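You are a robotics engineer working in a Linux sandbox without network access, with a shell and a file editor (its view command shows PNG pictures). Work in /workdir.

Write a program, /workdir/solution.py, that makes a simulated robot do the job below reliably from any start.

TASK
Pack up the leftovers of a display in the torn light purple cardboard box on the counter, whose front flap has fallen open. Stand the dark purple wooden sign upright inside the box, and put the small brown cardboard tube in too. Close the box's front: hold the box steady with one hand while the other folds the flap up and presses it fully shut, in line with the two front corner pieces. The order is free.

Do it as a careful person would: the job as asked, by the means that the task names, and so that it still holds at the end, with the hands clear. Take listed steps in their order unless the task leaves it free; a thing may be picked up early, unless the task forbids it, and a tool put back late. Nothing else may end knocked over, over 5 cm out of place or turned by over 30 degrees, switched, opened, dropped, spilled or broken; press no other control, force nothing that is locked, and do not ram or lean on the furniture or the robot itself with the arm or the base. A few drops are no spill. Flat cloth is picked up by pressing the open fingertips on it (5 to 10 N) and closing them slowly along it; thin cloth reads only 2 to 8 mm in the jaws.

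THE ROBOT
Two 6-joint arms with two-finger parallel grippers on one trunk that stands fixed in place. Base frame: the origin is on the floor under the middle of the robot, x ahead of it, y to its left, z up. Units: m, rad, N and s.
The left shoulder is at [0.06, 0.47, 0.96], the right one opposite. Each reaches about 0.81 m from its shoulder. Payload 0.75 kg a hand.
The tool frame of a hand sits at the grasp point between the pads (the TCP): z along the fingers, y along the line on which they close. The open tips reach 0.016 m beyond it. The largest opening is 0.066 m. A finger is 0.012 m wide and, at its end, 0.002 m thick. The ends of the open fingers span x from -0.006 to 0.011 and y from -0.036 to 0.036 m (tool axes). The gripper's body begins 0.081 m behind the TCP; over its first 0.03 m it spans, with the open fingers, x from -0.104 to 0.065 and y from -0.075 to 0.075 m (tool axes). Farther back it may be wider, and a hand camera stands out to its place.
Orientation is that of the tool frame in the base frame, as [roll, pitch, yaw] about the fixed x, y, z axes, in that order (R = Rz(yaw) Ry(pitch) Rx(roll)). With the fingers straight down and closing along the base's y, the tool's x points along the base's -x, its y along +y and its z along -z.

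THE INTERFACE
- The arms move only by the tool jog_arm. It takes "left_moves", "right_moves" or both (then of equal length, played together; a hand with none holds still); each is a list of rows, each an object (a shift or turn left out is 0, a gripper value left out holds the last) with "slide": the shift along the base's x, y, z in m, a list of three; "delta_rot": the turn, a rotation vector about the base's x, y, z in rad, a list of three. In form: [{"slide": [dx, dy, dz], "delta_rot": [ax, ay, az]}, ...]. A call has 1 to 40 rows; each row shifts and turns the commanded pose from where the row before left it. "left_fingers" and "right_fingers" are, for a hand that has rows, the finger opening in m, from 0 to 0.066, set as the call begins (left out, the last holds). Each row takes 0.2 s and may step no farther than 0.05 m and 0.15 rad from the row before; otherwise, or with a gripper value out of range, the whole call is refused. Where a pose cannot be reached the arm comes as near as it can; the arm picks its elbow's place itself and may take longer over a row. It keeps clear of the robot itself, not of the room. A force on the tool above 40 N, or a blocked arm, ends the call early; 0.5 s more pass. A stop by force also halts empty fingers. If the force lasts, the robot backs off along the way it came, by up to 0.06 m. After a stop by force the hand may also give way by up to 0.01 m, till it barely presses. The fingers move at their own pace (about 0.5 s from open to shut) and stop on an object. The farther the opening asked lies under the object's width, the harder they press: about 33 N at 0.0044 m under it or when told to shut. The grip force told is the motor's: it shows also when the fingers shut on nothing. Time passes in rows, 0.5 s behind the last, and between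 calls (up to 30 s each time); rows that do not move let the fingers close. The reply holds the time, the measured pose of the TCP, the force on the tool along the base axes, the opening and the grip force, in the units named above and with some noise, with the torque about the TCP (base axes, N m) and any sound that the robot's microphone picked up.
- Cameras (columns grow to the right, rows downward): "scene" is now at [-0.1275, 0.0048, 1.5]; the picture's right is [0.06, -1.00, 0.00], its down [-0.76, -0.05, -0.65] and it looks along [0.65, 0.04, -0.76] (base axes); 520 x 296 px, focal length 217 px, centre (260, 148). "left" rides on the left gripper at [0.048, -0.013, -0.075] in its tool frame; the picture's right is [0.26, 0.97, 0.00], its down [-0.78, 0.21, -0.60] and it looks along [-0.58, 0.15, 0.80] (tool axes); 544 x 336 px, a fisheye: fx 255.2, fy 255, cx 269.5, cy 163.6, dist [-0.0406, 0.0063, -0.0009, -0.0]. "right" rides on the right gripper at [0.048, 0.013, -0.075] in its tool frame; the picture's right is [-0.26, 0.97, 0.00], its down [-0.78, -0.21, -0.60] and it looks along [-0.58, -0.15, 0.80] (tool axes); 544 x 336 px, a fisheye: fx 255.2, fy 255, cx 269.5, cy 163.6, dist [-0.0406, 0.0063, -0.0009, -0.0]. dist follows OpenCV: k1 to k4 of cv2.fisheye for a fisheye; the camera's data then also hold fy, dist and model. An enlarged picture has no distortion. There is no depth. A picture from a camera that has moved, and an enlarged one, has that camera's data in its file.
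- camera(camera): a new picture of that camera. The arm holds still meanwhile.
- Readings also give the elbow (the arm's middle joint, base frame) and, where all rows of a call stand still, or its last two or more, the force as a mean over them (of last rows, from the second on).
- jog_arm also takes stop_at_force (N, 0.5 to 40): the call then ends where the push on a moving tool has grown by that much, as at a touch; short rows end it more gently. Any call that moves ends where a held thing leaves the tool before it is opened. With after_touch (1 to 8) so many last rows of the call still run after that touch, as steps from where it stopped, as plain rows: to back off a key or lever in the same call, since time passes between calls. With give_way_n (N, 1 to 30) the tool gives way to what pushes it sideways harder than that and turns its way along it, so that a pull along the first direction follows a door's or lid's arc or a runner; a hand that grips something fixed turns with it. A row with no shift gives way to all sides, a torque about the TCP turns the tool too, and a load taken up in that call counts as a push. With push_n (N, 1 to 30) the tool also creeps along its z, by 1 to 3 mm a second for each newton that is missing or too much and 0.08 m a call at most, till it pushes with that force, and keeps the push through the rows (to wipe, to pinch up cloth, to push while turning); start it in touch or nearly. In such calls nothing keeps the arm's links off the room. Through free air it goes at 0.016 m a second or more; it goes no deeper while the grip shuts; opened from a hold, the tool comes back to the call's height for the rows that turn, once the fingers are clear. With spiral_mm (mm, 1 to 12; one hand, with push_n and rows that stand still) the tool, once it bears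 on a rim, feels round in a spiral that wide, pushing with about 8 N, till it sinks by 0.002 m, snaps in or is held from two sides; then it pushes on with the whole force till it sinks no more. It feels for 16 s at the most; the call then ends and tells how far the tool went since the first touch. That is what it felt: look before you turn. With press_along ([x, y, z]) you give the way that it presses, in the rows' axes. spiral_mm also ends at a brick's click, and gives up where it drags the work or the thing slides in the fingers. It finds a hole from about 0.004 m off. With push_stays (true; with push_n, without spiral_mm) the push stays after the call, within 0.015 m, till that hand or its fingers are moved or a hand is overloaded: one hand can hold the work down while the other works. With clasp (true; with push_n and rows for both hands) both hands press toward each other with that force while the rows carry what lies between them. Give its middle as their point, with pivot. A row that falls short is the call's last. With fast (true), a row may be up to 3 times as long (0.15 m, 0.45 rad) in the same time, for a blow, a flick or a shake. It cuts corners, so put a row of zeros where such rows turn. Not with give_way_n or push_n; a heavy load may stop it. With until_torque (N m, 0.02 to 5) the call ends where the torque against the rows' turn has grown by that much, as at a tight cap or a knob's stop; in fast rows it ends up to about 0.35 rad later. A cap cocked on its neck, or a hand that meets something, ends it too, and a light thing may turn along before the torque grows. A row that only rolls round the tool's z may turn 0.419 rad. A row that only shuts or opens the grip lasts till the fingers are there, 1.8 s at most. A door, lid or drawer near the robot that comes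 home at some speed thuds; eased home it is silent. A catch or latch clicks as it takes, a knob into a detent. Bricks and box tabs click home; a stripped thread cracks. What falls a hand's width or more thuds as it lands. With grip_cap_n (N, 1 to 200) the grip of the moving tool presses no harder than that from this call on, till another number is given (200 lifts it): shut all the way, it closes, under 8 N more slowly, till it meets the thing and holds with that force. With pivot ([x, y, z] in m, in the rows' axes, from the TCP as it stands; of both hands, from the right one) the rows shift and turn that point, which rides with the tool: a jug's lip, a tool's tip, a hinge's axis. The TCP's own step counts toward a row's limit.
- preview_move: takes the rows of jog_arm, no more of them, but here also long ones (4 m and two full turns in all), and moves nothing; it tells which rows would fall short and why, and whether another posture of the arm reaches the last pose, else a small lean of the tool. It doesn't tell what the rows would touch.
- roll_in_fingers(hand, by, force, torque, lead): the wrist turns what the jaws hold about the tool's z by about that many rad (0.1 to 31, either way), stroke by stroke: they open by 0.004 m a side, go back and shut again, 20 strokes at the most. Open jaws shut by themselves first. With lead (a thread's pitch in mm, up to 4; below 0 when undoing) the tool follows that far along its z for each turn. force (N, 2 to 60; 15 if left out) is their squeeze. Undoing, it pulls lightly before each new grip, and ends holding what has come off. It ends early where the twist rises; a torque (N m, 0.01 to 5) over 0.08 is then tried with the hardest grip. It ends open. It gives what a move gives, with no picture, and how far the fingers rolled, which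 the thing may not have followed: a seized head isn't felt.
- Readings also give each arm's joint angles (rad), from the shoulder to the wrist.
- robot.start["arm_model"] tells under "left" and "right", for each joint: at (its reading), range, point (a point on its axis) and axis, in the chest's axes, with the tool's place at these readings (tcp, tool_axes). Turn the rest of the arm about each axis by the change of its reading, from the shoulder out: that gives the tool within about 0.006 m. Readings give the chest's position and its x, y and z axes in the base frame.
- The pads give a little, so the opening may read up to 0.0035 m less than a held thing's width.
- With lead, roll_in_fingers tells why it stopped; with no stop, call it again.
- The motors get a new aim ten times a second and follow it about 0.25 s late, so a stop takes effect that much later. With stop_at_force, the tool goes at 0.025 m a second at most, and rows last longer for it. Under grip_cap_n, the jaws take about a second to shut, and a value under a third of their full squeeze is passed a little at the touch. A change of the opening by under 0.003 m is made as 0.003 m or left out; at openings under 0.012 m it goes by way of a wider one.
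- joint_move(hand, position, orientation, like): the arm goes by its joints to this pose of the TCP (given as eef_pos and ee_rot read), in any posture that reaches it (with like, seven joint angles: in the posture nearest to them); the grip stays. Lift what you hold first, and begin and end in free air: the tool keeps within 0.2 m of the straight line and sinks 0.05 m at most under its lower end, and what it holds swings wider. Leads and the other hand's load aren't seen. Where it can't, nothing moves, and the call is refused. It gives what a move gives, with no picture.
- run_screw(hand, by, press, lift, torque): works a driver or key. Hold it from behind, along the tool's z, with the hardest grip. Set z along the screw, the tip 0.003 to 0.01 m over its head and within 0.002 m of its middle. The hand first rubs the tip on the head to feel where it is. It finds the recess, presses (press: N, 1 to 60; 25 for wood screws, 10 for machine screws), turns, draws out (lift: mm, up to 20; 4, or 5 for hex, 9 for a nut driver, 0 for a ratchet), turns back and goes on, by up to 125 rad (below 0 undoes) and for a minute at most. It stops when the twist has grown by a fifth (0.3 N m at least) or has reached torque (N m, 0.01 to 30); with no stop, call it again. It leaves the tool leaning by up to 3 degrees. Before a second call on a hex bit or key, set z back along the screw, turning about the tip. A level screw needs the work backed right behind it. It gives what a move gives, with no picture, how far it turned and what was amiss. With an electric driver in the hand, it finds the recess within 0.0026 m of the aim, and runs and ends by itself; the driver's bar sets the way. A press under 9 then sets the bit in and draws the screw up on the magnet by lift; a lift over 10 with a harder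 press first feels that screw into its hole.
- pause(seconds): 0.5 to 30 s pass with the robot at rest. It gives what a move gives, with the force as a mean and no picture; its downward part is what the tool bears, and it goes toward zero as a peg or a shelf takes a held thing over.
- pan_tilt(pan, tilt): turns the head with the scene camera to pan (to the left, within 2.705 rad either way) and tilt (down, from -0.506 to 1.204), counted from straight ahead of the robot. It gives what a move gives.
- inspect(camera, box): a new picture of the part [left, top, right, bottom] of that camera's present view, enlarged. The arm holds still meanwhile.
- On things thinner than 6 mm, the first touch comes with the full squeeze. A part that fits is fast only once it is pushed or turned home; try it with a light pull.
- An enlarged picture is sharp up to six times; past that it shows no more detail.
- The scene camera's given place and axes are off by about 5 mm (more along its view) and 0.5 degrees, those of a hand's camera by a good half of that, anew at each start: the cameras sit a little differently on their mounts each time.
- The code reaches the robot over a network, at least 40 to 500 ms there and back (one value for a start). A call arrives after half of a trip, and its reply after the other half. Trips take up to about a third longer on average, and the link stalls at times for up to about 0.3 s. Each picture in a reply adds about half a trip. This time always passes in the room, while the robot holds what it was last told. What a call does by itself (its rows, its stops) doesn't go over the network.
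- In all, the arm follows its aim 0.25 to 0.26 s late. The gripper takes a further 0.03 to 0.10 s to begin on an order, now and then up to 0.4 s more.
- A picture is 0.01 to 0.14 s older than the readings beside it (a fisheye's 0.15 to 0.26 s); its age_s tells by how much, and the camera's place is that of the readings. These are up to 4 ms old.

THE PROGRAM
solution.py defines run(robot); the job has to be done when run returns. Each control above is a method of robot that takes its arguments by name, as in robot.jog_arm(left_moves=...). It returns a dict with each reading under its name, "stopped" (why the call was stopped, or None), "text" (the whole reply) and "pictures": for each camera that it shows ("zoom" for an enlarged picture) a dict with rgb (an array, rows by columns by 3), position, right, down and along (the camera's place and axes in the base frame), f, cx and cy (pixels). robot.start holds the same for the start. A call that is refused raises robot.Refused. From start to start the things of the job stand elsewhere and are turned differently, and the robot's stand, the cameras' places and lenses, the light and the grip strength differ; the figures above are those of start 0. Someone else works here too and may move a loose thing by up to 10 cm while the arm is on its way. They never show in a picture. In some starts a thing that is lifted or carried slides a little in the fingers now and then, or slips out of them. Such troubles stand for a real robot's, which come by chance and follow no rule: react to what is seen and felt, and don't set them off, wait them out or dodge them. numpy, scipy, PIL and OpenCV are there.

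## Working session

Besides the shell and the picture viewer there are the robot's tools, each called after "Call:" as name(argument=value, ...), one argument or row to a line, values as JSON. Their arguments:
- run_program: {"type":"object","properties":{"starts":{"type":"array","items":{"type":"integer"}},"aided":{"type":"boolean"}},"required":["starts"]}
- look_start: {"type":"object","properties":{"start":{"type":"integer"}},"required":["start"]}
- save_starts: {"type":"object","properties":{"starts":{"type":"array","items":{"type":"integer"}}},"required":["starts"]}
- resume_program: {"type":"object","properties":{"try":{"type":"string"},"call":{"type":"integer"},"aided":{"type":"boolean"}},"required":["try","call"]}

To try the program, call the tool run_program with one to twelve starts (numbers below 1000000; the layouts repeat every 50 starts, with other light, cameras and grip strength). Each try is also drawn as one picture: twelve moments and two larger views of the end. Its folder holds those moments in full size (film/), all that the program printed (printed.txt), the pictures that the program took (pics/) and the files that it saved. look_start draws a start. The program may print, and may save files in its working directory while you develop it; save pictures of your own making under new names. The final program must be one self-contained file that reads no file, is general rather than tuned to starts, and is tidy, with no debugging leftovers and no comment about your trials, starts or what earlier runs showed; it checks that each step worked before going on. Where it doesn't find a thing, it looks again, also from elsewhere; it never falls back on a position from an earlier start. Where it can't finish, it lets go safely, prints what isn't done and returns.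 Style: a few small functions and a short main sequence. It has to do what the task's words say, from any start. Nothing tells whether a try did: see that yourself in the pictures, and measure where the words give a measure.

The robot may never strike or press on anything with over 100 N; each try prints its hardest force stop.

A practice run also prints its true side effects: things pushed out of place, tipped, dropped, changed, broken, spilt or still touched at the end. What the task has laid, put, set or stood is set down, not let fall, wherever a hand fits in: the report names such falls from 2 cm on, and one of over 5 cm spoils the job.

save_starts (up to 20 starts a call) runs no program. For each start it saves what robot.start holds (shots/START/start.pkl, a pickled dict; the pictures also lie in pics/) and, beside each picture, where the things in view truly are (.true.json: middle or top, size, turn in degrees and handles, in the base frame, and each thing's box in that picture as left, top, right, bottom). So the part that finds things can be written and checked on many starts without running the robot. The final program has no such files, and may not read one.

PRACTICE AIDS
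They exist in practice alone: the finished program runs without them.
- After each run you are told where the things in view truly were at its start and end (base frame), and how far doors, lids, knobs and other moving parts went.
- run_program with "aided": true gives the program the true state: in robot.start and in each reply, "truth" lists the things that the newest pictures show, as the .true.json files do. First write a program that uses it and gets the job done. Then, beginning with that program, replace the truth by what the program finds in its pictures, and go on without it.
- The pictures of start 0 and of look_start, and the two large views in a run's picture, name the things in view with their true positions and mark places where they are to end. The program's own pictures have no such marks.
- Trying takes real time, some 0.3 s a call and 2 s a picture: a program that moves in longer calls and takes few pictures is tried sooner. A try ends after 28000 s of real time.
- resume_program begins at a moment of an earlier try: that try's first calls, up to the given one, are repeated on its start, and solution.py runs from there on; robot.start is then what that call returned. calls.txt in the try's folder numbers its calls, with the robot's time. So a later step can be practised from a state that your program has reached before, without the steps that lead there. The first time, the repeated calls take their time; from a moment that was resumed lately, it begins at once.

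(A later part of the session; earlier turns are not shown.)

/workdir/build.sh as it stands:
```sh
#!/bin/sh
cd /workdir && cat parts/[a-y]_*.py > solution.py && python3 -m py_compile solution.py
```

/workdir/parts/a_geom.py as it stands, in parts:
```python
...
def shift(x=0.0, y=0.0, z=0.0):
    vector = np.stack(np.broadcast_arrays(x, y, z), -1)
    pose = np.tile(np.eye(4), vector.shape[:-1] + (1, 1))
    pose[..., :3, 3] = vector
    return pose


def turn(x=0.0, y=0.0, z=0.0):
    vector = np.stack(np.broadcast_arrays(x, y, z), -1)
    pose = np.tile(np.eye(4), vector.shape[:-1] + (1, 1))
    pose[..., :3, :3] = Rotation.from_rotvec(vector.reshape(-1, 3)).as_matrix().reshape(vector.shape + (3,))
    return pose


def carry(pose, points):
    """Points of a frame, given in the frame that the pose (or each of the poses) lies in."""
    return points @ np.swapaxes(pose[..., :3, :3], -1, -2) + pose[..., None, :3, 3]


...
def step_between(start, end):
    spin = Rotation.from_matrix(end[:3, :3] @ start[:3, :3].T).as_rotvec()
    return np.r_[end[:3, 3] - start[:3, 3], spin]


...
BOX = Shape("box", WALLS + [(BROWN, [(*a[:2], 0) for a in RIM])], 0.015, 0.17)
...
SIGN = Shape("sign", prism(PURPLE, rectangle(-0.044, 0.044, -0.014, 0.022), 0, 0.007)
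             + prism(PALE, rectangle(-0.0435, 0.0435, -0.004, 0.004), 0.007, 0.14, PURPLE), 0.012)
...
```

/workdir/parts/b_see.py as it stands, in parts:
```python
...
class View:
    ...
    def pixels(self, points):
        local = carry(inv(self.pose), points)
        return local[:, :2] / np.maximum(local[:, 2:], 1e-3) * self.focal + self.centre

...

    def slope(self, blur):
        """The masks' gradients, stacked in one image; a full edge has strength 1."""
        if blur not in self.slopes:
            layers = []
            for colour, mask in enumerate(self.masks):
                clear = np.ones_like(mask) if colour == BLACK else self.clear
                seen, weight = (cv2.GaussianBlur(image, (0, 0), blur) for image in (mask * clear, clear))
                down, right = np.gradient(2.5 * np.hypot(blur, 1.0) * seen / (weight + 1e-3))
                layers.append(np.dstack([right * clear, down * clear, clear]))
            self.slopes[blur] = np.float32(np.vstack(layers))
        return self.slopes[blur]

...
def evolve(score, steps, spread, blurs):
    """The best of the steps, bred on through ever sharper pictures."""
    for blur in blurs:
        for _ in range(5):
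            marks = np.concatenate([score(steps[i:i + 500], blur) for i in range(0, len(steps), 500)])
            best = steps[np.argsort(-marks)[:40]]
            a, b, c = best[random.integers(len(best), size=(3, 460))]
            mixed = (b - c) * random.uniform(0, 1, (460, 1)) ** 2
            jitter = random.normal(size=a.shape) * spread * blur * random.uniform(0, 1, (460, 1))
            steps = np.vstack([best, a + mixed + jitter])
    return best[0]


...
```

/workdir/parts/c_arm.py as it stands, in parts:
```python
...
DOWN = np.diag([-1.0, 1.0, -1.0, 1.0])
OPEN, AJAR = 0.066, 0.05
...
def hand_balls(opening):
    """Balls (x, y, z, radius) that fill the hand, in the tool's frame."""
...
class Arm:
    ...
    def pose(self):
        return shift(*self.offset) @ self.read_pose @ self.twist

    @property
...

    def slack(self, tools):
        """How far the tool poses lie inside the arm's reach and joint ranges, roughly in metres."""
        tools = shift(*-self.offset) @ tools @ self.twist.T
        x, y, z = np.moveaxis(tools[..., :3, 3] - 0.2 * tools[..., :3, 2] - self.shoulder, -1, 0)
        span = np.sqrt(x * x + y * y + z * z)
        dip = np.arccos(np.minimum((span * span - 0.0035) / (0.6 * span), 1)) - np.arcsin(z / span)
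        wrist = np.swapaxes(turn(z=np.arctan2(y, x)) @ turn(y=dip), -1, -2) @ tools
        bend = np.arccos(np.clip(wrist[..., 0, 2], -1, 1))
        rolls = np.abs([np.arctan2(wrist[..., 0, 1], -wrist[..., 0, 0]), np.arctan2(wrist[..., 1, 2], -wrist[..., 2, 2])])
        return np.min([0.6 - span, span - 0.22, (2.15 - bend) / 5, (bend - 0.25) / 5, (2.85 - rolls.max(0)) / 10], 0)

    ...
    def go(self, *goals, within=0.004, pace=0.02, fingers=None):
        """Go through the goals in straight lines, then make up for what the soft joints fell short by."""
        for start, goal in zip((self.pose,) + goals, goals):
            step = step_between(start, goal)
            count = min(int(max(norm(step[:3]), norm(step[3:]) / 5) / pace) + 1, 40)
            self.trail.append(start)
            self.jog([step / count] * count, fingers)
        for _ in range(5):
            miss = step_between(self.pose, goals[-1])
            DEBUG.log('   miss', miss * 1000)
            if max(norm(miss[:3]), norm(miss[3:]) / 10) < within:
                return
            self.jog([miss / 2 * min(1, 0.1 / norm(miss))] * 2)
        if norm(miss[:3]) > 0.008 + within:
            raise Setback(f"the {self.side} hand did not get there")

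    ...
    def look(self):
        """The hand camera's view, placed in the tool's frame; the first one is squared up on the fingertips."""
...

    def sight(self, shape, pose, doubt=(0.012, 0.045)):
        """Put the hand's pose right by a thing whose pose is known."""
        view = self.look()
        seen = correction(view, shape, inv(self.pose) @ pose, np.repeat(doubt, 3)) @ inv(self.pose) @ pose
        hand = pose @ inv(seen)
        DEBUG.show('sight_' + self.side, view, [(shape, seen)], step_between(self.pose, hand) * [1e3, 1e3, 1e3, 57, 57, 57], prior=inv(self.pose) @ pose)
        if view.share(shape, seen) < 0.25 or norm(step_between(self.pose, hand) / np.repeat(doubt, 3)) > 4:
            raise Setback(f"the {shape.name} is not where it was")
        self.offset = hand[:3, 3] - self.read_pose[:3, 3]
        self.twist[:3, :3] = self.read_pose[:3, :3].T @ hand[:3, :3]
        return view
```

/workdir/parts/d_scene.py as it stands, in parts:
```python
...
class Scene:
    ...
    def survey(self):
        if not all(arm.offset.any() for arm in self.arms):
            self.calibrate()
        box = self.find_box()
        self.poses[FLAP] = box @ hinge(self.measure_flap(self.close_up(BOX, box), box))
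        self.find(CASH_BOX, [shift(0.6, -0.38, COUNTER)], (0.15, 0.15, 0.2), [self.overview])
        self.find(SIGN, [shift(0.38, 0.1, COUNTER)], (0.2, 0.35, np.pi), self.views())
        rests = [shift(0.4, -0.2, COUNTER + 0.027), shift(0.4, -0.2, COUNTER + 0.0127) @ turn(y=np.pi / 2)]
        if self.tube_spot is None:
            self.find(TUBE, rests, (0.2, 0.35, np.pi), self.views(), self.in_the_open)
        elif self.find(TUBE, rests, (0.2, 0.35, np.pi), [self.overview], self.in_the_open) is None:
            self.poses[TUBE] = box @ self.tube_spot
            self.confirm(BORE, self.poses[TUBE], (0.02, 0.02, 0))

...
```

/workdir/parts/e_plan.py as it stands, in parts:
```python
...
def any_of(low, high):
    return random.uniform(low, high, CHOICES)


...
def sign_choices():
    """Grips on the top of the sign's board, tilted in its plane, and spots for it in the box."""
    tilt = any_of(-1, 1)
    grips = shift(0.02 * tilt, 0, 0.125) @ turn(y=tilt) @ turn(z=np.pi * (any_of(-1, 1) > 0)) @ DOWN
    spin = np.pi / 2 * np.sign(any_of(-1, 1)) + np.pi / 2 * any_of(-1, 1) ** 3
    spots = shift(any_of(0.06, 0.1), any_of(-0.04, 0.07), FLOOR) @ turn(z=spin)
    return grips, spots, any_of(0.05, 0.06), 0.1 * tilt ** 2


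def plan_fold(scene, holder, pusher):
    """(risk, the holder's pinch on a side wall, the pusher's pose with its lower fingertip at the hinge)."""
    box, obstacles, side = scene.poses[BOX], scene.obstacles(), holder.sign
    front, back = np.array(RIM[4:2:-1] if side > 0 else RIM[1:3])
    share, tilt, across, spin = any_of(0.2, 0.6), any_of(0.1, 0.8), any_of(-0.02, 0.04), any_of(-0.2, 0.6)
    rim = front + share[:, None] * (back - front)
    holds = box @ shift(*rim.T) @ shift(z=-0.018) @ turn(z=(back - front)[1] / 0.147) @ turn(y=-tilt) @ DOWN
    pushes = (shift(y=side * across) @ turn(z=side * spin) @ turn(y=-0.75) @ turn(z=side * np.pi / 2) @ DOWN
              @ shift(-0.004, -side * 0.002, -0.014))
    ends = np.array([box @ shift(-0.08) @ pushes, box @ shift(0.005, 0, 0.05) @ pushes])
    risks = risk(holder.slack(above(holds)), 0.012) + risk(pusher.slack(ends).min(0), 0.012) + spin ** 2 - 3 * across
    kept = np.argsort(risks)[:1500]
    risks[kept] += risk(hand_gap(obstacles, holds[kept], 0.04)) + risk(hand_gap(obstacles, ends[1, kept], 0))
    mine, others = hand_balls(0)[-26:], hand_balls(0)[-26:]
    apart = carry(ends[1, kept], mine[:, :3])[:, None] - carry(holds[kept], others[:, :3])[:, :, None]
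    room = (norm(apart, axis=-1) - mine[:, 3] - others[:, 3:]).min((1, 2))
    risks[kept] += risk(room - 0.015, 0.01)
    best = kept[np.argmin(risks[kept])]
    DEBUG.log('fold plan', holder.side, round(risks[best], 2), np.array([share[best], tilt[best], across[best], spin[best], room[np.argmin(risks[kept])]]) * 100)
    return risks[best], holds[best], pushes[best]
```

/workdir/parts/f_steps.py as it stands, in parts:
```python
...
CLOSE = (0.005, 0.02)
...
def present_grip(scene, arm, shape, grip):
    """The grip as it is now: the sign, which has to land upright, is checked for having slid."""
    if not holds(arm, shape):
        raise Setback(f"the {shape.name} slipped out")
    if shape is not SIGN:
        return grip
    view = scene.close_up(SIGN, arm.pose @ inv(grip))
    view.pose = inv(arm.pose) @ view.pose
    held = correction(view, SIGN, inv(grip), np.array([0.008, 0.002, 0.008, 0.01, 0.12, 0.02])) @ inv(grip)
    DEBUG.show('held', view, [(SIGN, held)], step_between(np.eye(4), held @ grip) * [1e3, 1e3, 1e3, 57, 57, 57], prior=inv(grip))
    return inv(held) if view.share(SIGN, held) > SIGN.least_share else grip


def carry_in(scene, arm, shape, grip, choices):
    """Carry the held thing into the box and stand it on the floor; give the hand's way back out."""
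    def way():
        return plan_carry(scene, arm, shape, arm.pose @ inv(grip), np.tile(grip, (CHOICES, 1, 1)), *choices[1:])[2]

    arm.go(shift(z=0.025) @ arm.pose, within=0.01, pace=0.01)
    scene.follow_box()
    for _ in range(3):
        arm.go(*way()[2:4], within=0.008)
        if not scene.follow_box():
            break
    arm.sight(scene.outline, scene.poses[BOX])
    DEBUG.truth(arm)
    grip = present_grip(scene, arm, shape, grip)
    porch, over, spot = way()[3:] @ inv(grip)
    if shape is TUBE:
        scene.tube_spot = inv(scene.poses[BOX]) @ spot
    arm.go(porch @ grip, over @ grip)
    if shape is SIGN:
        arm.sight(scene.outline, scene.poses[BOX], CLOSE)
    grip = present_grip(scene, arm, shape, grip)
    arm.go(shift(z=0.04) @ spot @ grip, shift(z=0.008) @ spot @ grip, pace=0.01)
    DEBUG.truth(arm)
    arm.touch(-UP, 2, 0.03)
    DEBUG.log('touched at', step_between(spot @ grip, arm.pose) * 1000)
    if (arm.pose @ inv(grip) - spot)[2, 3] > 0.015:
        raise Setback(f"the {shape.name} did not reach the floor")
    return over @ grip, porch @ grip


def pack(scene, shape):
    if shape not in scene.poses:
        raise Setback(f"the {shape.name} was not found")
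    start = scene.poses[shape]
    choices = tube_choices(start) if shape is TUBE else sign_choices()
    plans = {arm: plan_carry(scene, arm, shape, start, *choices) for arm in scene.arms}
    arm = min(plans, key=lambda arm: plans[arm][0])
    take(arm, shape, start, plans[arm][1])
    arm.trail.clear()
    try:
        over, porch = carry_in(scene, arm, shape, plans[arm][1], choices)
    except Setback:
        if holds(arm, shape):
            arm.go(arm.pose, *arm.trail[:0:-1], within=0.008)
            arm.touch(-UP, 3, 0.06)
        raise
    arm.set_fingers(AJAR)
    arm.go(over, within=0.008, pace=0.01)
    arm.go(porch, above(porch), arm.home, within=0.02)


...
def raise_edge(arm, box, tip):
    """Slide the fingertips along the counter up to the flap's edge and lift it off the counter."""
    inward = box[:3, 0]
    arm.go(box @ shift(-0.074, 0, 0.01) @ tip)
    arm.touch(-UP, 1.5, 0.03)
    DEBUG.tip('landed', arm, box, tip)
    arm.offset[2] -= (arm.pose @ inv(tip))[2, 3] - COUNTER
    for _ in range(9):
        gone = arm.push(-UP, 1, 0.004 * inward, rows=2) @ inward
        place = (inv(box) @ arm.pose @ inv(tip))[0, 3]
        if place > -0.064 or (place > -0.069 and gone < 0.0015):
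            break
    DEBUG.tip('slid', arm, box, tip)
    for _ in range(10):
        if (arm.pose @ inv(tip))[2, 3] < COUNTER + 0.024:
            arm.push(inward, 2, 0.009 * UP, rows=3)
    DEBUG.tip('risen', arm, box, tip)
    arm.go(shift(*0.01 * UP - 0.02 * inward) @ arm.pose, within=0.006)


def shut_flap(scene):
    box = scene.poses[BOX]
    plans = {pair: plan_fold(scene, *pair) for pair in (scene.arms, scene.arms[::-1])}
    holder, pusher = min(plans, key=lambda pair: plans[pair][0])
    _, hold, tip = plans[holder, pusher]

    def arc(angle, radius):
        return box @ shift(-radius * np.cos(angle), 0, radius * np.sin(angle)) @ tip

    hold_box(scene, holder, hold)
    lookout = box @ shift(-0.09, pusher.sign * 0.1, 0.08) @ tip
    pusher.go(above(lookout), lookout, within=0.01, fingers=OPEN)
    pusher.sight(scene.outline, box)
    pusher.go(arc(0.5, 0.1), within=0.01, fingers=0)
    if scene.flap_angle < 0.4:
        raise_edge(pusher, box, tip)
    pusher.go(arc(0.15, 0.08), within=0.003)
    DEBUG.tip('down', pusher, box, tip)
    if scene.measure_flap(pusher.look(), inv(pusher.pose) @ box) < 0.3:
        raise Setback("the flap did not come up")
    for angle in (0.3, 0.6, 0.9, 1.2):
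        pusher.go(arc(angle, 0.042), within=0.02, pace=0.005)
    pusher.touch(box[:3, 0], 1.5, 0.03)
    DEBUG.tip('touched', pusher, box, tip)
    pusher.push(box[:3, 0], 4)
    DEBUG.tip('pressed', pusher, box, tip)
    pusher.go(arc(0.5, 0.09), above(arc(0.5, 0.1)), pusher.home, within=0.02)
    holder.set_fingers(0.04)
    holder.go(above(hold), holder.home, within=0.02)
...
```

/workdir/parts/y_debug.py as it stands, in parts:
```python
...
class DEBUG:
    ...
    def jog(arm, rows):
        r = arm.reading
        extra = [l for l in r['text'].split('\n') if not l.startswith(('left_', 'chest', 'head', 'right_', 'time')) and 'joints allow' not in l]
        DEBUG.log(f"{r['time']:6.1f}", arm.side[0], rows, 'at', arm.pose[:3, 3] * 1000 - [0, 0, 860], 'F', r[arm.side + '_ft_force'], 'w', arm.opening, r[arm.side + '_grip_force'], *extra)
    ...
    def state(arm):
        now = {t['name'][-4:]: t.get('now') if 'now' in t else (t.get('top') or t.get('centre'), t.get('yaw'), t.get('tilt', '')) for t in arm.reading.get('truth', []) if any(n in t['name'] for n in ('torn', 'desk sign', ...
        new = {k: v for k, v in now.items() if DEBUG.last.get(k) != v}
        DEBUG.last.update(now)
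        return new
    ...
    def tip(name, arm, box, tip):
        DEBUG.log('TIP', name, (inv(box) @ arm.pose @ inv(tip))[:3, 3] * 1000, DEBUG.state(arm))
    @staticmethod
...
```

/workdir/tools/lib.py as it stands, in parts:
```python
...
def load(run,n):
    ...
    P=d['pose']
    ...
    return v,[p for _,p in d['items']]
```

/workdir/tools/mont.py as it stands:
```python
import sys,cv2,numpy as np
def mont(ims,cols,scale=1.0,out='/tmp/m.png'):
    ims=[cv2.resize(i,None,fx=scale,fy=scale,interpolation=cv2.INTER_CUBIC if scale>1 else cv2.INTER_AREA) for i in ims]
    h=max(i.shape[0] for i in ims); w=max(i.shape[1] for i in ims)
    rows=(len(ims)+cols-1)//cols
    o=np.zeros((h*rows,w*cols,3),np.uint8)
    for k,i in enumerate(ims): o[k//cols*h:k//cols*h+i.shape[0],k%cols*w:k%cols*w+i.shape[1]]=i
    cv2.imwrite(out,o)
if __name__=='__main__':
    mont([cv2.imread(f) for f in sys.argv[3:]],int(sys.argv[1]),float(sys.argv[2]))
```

```bash
cd /workdir && c(){ tr -s ' ' | sed "s/[(),']//g" | cut -c1-135; }; grep -B17 -A9 -m1 SETBACK runs/017_start4/log.txt | c; echo ---28; grep -B13 -A1 -m1 SETBACK runs/017_start28/log.txt | grep -v miss | c; grep TIP runs/017_start28/log.txt | sed 's/.sign.: ([^)]*),//; s/.core.: ([^)]*),*//' | c; echo ---17; grep -e TIP -e SETB -e 'sight.*box' -e 'fold plan' runs/017_start17/log.txt | sed 's/.sign.: ([^)]*),//; s/.core.: ([^)]*),*//' | c
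```

```text
 146.7 r 15 at [270.6 25.2 114.2] F [-4.4 -19.6 18.1] w 0.0084 33.1
 147.5 r 1 at [270.8 26.1 114.1] F [-3.4 0.6 32.0] w 0.0084 32.8
 miss [ 13.6 0.4 32.5 -92.2 -79.3 -64.8]
 148.6 r 2 at [273.1 29.5 113.5] F [-5.4 -16.5 8.4] w 0.0081 32.9
 miss [ 11.3 -3. 33.1 -34.2 -50.3 -0.7]
 149.7 r 2 at [284.3 24.4 128.7] F [-3.5 -21.3 -4.7] w 0.0081 32.8
 miss [ 0.1 2.1 17.9 32.6 -24.5 10.5]
 150.7 r 2 at [287.5 26. 136.5] F [0.4 1.4 -2.4] w 0.0081 32.6
 miss [-3.1 0.5 10.1 26.8 -0.3 7.3]
 151.8 r 2 at [285.6 27.9 138. ] F [1.4 6.7 -5.5] w 0.0081 33.3
 miss [-1.2 -1.4 8.6 20.9 1.8 -0.2]
 152.9 r 2 at [285.1 27.5 147.8] F [2.0 10.2 -4.8] w 0.0081 32.8
 154.5 r 5 at [284.1 27.4 137. ] F [4.0 26.0 0.2] w 0.0081 32.8
 156.2 r 5 at [283.6 26.7 125.7] F [4.4 24.0 1.0] w 0.0081 33.6
 157.8 r 5 at [283.7 26.4 116.7] F [3.7 19.6 0.5] w 0.0081 32.9
 159.5 r 5 at [284.7 25.8 114. ] F [2.7 19.4 7.2] w 0.0081 33.0
 161.2 r 5 at [284.9 25.7 113.9] F [2.2 18.9 7.6] w 0.0081 32.9
SETBACK the right hand did not get there
 162.1 l 1 at [269.6 359. 269.4] F [10.6 -4.2 8.8] w 0.0661 0.2
 miss [0.4 1. 0.6 2.9 1.4 0.1]
 164.3 r 7 at [283.6 25.4 111.4] F [1.0 11.6 3.5] w 0.0333 0.1
 166.2 r 6 at [262.6 30.8 219.8] F [-2.6 -21.7 -8.7] w 0.0333 0.0
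 170.9 r 20 at [ 272.6 -358.3 272.9] F [1.3 1.3 -7.8] w 0.0333 0.0
 miss [ -2.6 -1.7 -2.9 2.7 -38.4 15.5]
 172.2 r 1 at [ 270.5 -360.6 273.8] F [9.5 4.3 9.1] w 0.0661 0.1
 miss [-0.5 0.6 -3.8 -8.5 -2.4 1.3]
guess box [194. -29. 860.] 0.51
---28
 219.2 l 2 at [ 308.6 -124.8 26.3] F [-5.8 13.7 3.5] w 0.0 24.6
 220.5 l 3 at [ 317.3 -124.7 31.8] F [-6.0 24.3 0.0] w 0.0 24.2
 221.8 l 3 at [ 323.4 -125.5 42.8] F [-6.9 23.6 -0.4] w 0.0 24.4
 223.1 l 3 at [ 334.6 -126.2 52.9] F [-8.1 26.4 -0.7] w 0.0 24.2
 224.8 l 5 at [ 343.4 -127. 52.9] F [-7.9 27.8 -1.1] w 0.0 24.2
 226.5 l 5 at [ 352.2 -127.1 52.4] F [-9.5 27.6 -1.5] w 0.0 24.1
 228.2 l 5 at [ 360.5 -127.8 52.9] F [-10.1 28.5 -1.8] w 0.0 24.2
 229.9 l 5 at [ 369.9 -129.1 52.2] F [-11.0 29.4 -1.8] w 0.0 23.8
SETBACK the left hand met nothing
 232.2 l 7 at [ 370.5 -128.8 52. ] F [-1.8 2.2 1.6] w 0.0249 0.1
TIP landed [-74.9 -3.4 1.4] {  box: [0.438 -0.149 0.864] -96.0  flap: 0.3}
TIP slid [-62.9 -4.6 0.2] {flap: 0.2}
TIP risen [-47.7 -3.8 28.9] {  box: [0.442 -0.15 0.864] -97.0  flap: 28.1}
TIP down [-79. 2.1 13.8] {flap: 28.0}
TIP landed [-71.5 -5.2 2.2] {  box: [0.443 -0.151 0.864] -98.0  flap: 0.2}
TIP slid [-62.3 -5.8 0.4] {}
TIP risen [-42. -5.5 33.7] {  box: [0.448 -0.153 0.864] -99.0  flap: 33.3}
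TIP down [-78.8 -1.1 14.8] {flap: 29.7}
TIP touched [-1.3 -3.8 44.9] { flap: 88.0}
TIP pressed [-1.1 -4.6 44.6] {}
---17
PIC 3 sight_left [box 0.67 1.34] [-1.1 -0.7 -4.6 3.1 -0.6 2.3]
PIC 4 sight_right [box 0.63 2.19] [-1.6 -2.2 0.7 -0.7 -0.1 -2.5]
PIC 14 sight_right [box 0.38 0.96] [-1.3 -1.3 4.1 1.4 1.9 1. ]
PIC 26 sight_right [box 0.24 0.71] [-31.6 26.4 22.5 1.2 -1.3 3.8]
SETBACK the box is not where it was
PIC 38 sight_right [box 0.24 0.7] [-25.3 20.2 15.9 1.7 -1. 4.1]
SETBACK the box is not where it was
PIC 50 sight_right [box 0.26 0.68] [-23. 4.6 9.9 0.8 -1.8 4.8]
PIC 52 sight_right [box 0.49 0.12] [ 6. -2.4 -12.1 -1.2 -1.1 -0.2]
fold plan left 1.22 [42.6 79.6 0.2 15.5 1.6]
fold plan right 0.32 [58.4 55.9 -2. 32. 6.4]
PIC 61 sight_right [box 0.65 0.54] [20. -2.7 0.2 2.5 0.7 -3.8]
PIC 63 sight_left [box 0.44 1.54] [ 3.5 -7.2 8.6 0.7 0.4 -3.8]
TIP landed [-73.2 -3.5 -1.2] {  box: [0.485 -0.099 0.864] -90.0  flap: 0.1}
TIP slid [-63.6 -3.8 0.2] {}
TIP risen [-43.8 -4.1 30.3] {  box: [0.49 -0.101 0.864] -92.0  flap: 29.1}
TIP down [-79.8 2.7 12.9] {flap: 30.3}
TIP touched [-4.8 -2.7 54.7] {  box: [0.502 -0.105 0.864] -95.0  flap: 64.0}
TIP pressed [ 4. -2.5 58.3] { flap: 73.1}
fold plan left 1.18 [45.8 79.7 0.4 11.6 1.5]
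fold plan right 0.3 [50.7 36.3 -2. 28.7 6.8]
PIC 72 sight_right [box 0.5 1.15] [ 1. -1.3 -2.2 -0.2 -0.3 -0.3]
PIC 74 sight_left [box 0.41 1.56] [-0.2 -1. -1.2 -0.3 -0. 0.1]
TIP landed [-75.4 -4. -1.3] {  box: [0.492 -0.1 0.864] -92.0  flap: 7.9}
TIP slid [-62.3 -5.2 0.2] {}
TIP risen [-42.1 -2.8 24.2] {  box: [0.494 -0.101 0.864] -92.0  flap: 38.9}
TIP down [-79.7 0.5 13.5] { flap: 41.4}
TIP touched [-3.1 -1.5 40.6] { flap: 88.0}
TIP pressed [-2.3 -2.3 40.5] { box: [0.495 -0.101 0.864] -93.0  }
```

```bash
cd /workdir && c(){ tr -s ' ' | sed "s/[(),']//g" | cut -c1-150; }; awk '/STEP the sign/{f=1} f' runs/017_start4/log.txt | grep -v miss | head -24 | grep -v ' r [12] at' | c; grep 'PLAN sign' runs/017_start17/log.txt | head -3; python3 tools/mont.py 4 0.55 runs/017_start17/dbg_0{26,50,52}*.png $(ls runs/017_start4/dbg_0{22,23,24,25,26}*.png)
```

```text
STEP the sign does not stand in the box
PLAN sign left 0.63 [99 11 15 8] [80 29 29] [90 30] 46
PLAN sign right 0.39 [99 22 25 14] [19 39 56] [93 33] 45
 95.0 r 21 at [236.4 36.2 186.2] F [1.0 -26.7 -6.8] w 0.0661 0.1
PIC 22 sight_right [sign 0.74 0.38] [-2.6 -1.9 -3. -0.2 -1.6 -1.8]
PIC 23 sight_right [sign 0.7 0.39] [ 0.6 0. -2. -0.1 0. 0.2]
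 104.5 r 3 at [283.6 25.8 128. ] F [2.7 25.3 0.1] w 0.051 0.1
 107.9 r 7 at [284.4 25. 124.6] F [0.6 -4.7 -0.9] w 0.0081 32.5
 TRUTH {sign: [0.284 0.017 0.93] -14.0 0}
 109.1 r 3 at [284.4 26.5 146.6] F [-0.5 -1.9 -8.1] w 0.0081 32.9
PIC 24 confirm [box 0.67 1.0] [374.6 -96. 860. ] 2
PLAN sign right 0.35 [99 21 23 14] [18 39 63] [98 28] 45
 115.5 r 14 at [ 300.8 -112.2 200.6] F [7.1 12.5 1.0] w 0.0081 33.0
PIC 25 confirm [box 0.44 1.26] [374.9 -95.4 860. ] 3
PIC 26 sight_right [box 0.33 0.75] [-19.3 20.1 3.7 -0.8 1.5 4. ]
 TRUTH {sign: [0.281 -0.106 0.985] 66.0 3}
PIC 27 held [sign 0.42 0.54] [ -4.6 -3.5 -23.4 0.8 -1.2 -1.1]
PLAN sign left 1.21 [44  8  8 10] [71 18 15] [89 47] 54
PLAN sign right 0.08 [99 28 29 19] [82 68 68] [82 10] 29
PLAN sign right 0.05 [99 28 30 25] [78 53 53] [79 21] 29
```

View /tmp/m.png

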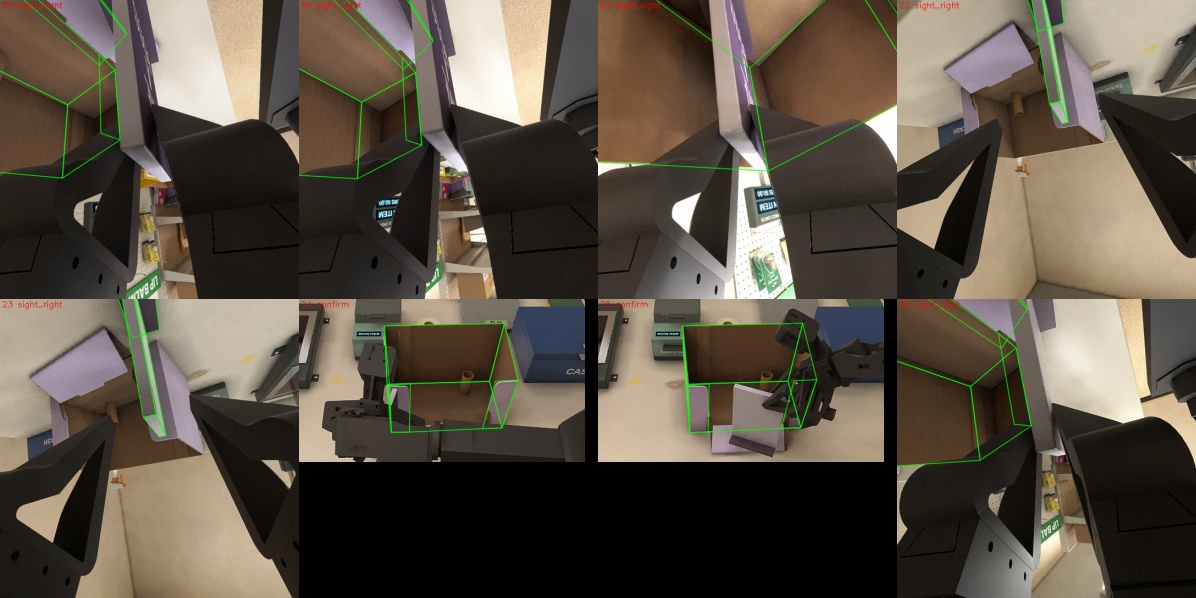

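```bash
cd /workdir && python3 - <<'EOF'
def edit(f,*pairs):
    s=open(f).read()
    for a,b in pairs:
        assert a in s,a
        s=s.replace(a,b)
    open(f,'w').write(s)
open('tools/ed.py','w').write('''def edit(f,*pairs):
    f='/workdir/parts/'+f;s=open(f).read()
    for a,b in pairs:
        assert a in s,a
        s=s.replace(a,b)
    open(f,'w').write(s)
''')
edit('parts/b_see.py',('''    def slope(self, blur):''','''    def hide(self, points):
        """Leave out the part of the picture that a thing with these points covers."""
        hull = cv2.convexHull(np.int32(np.clip(self.pixels(points), -9999, 9999)))
        cv2.fillConvexPoly(self.clear, hull, 0)
        cv2.polylines(self.clear, [hull], True, 0, 30)

    def slope(self, blur):'''))
edit('parts/c_arm.py',
('''        return shift(*self.offset) @ self.read_pose @ self.twist
''','''        return self.as_true(self.read_pose)
'''),
('''    def slack(self''','''    def as_true(self, poses):
        return shift(*self.offset) @ poses @ self.twist

    def as_read(self, poses):
        return shift(*-self.offset) @ poses @ self.twist.T

    def slack(self'''),
("tools = shift(*-self.offset) @ tools @ self.twist.T","tools = self.as_read(tools)"),
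("self.trail.append(start)","self.trail.append(self.as_read(start))"),
('''        for _ in range(5):
            miss =''','''        extra = []
        for _ in range(5):
            miss ='''),
('''            self.jog([miss / 2 * min(1, 0.1 / norm(miss))] * 2)
        if norm(miss[:3]) > 0.008 + within:
''','''            extra += [miss / 2 * min(1, 0.1 / norm(miss))] * 2
            self.jog(extra[-2:])
        if norm(step_between(self.pose, goals[-1])[:3]) > 0.006 + within:
            self.jog(np.negative(extra))
'''),
('''doubt=(0.012, 0.045)):
        """Put the hand's pose right by a thing whose pose is known."""
        view = self.look()
''','''doubt=(0.012, 0.045), load=None):
        """Put the hand's pose right by a thing whose pose is known, looking past the points of its load."""
        view = self.look()
        if load is not None:
            view.hide(load)
'''),
('''hand[:3, :3]
        return view
''','''hand[:3, :3]
'''))
edit('parts/e_plan.py',
('''def plan_fold(scene, holder, pusher):
    """(risk, the holder's pinch on a side wall, the pusher's pose with its lower fingertip at the hinge)."""''','''def prod(arm, lean, opening):
    """The tool's pose that points its lower fingertip at the origin, leaning back from the vertical."""
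    return turn(y=-lean) @ turn(z=-arm.sign * np.pi / 2) @ DOWN @ shift(-0.004, arm.sign * (opening / 2 + 0.002), -0.014)


def plan_fold(scene, holder, pusher):
    """(risk, the holder's pinch on a side wall, the pusher's poses at the hinge with shut and with open fingers)."""'''),
('''    pushes = (shift(y=side * across) @ turn(z=side * spin) @ turn(y=-0.75) @ turn(z=side * np.pi / 2) @ DOWN
              @ shift(-0.004, -side * 0.002, -0.014))
    ends = np.array([box @ shift(-0.08) @ pushes, box @ shift(0.005, 0, 0.05) @ pushes])
''','''    stances = shift(y=side * across) @ turn(z=side * spin)
    blunt, flat = stances @ prod(pusher, 0.75, 0), stances @ prod(pusher, 0.96, OPEN)
    ends = np.array([box @ shift(-0.05, 0, 0.03) @ blunt, box @ shift(0, 0, 0.045) @ flat])
'''),
("ends[1, kept], 0))","ends[1, kept], OPEN))"),("mine, others = hand_balls(0)[-26:]","mine, others = hand_balls(OPEN)[-26:]"),
("holds[best], pushes[best]","holds[best], blunt[best], flat[best]"),
("any_of(0.05, 0.06), 0.1 * tilt ** 2","any_of(0.05, 0.06), 0.1 * tilt ** 2 + 0.5 * np.cos(spin) ** 4"))
edit('parts/f_steps.py',
("np.array([0.008, 0.002, 0.008, 0.01, 0.12, 0.02])","np.array([0.008, 0.005, 0.008, 0.025, 0.12, 0.03])"),
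('''    arm.sight(scene.outline, scene.poses[BOX])
''','''    arm.sight(scene.outline, scene.poses[BOX], (0.008, 0.04), carry(inv(grip), shape.points))
'''),
('''    if shape is SIGN:
        arm.sight(scene.outline, scene.poses[BOX], CLOSE)
''',''),
('''            arm.go(arm.pose, *arm.trail[:0:-1], within=0.008)
''','''            for pose in arm.trail[:0:-1]:
                arm.go(arm.as_true(pose), within=0.008)
'''),
("_, hold, tip = plans","_, hold, blunt, flat = plans"),("np.sin(angle)) @ tip","np.sin(angle)) @ flat"),
("pusher.sign * 0.1, 0.08) @ tip","pusher.sign * 0.1, 0.06) @ flat"),
('''    pusher.go(arc(0.5, 0.1), within=0.01, fingers=0)
    if scene.flap_angle < 0.4:
        raise_edge(pusher, box, tip)
    pusher.go(arc(0.15, 0.08), within=0.003)
''','''    if scene.flap_angle < 0.45:
        raise_edge(pusher, box, blunt)
    pusher.go(arc(0.4, 0.09), within=0.01)
    pusher.go(arc(0.12, 0.075), within=0.003, fingers=OPEN)
'''),
("pusher, box, tip)","pusher, box, flat)"),
('''    arm.go(box @ shift(-0.074, 0, 0.01) @ tip)
''','''    arm.go(box @ shift(-0.085, 0, 0.06) @ tip, box @ shift(-0.074, 0, 0.01) @ tip, fingers=0)
'''),
("COUNTER + 0.024","COUNTER + 0.027"),
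("(0.3, 0.6, 0.9, 1.2)","(0.25, 0.6, 0.9, 1.2)"))
edit('parts/y_debug.py',("DEBUG.state(arm))","{k: v for k, v in DEBUG.state(arm).items() if k in (' box', 'flap')})"))
EOF
./build.sh
```

```text
(no output)
```

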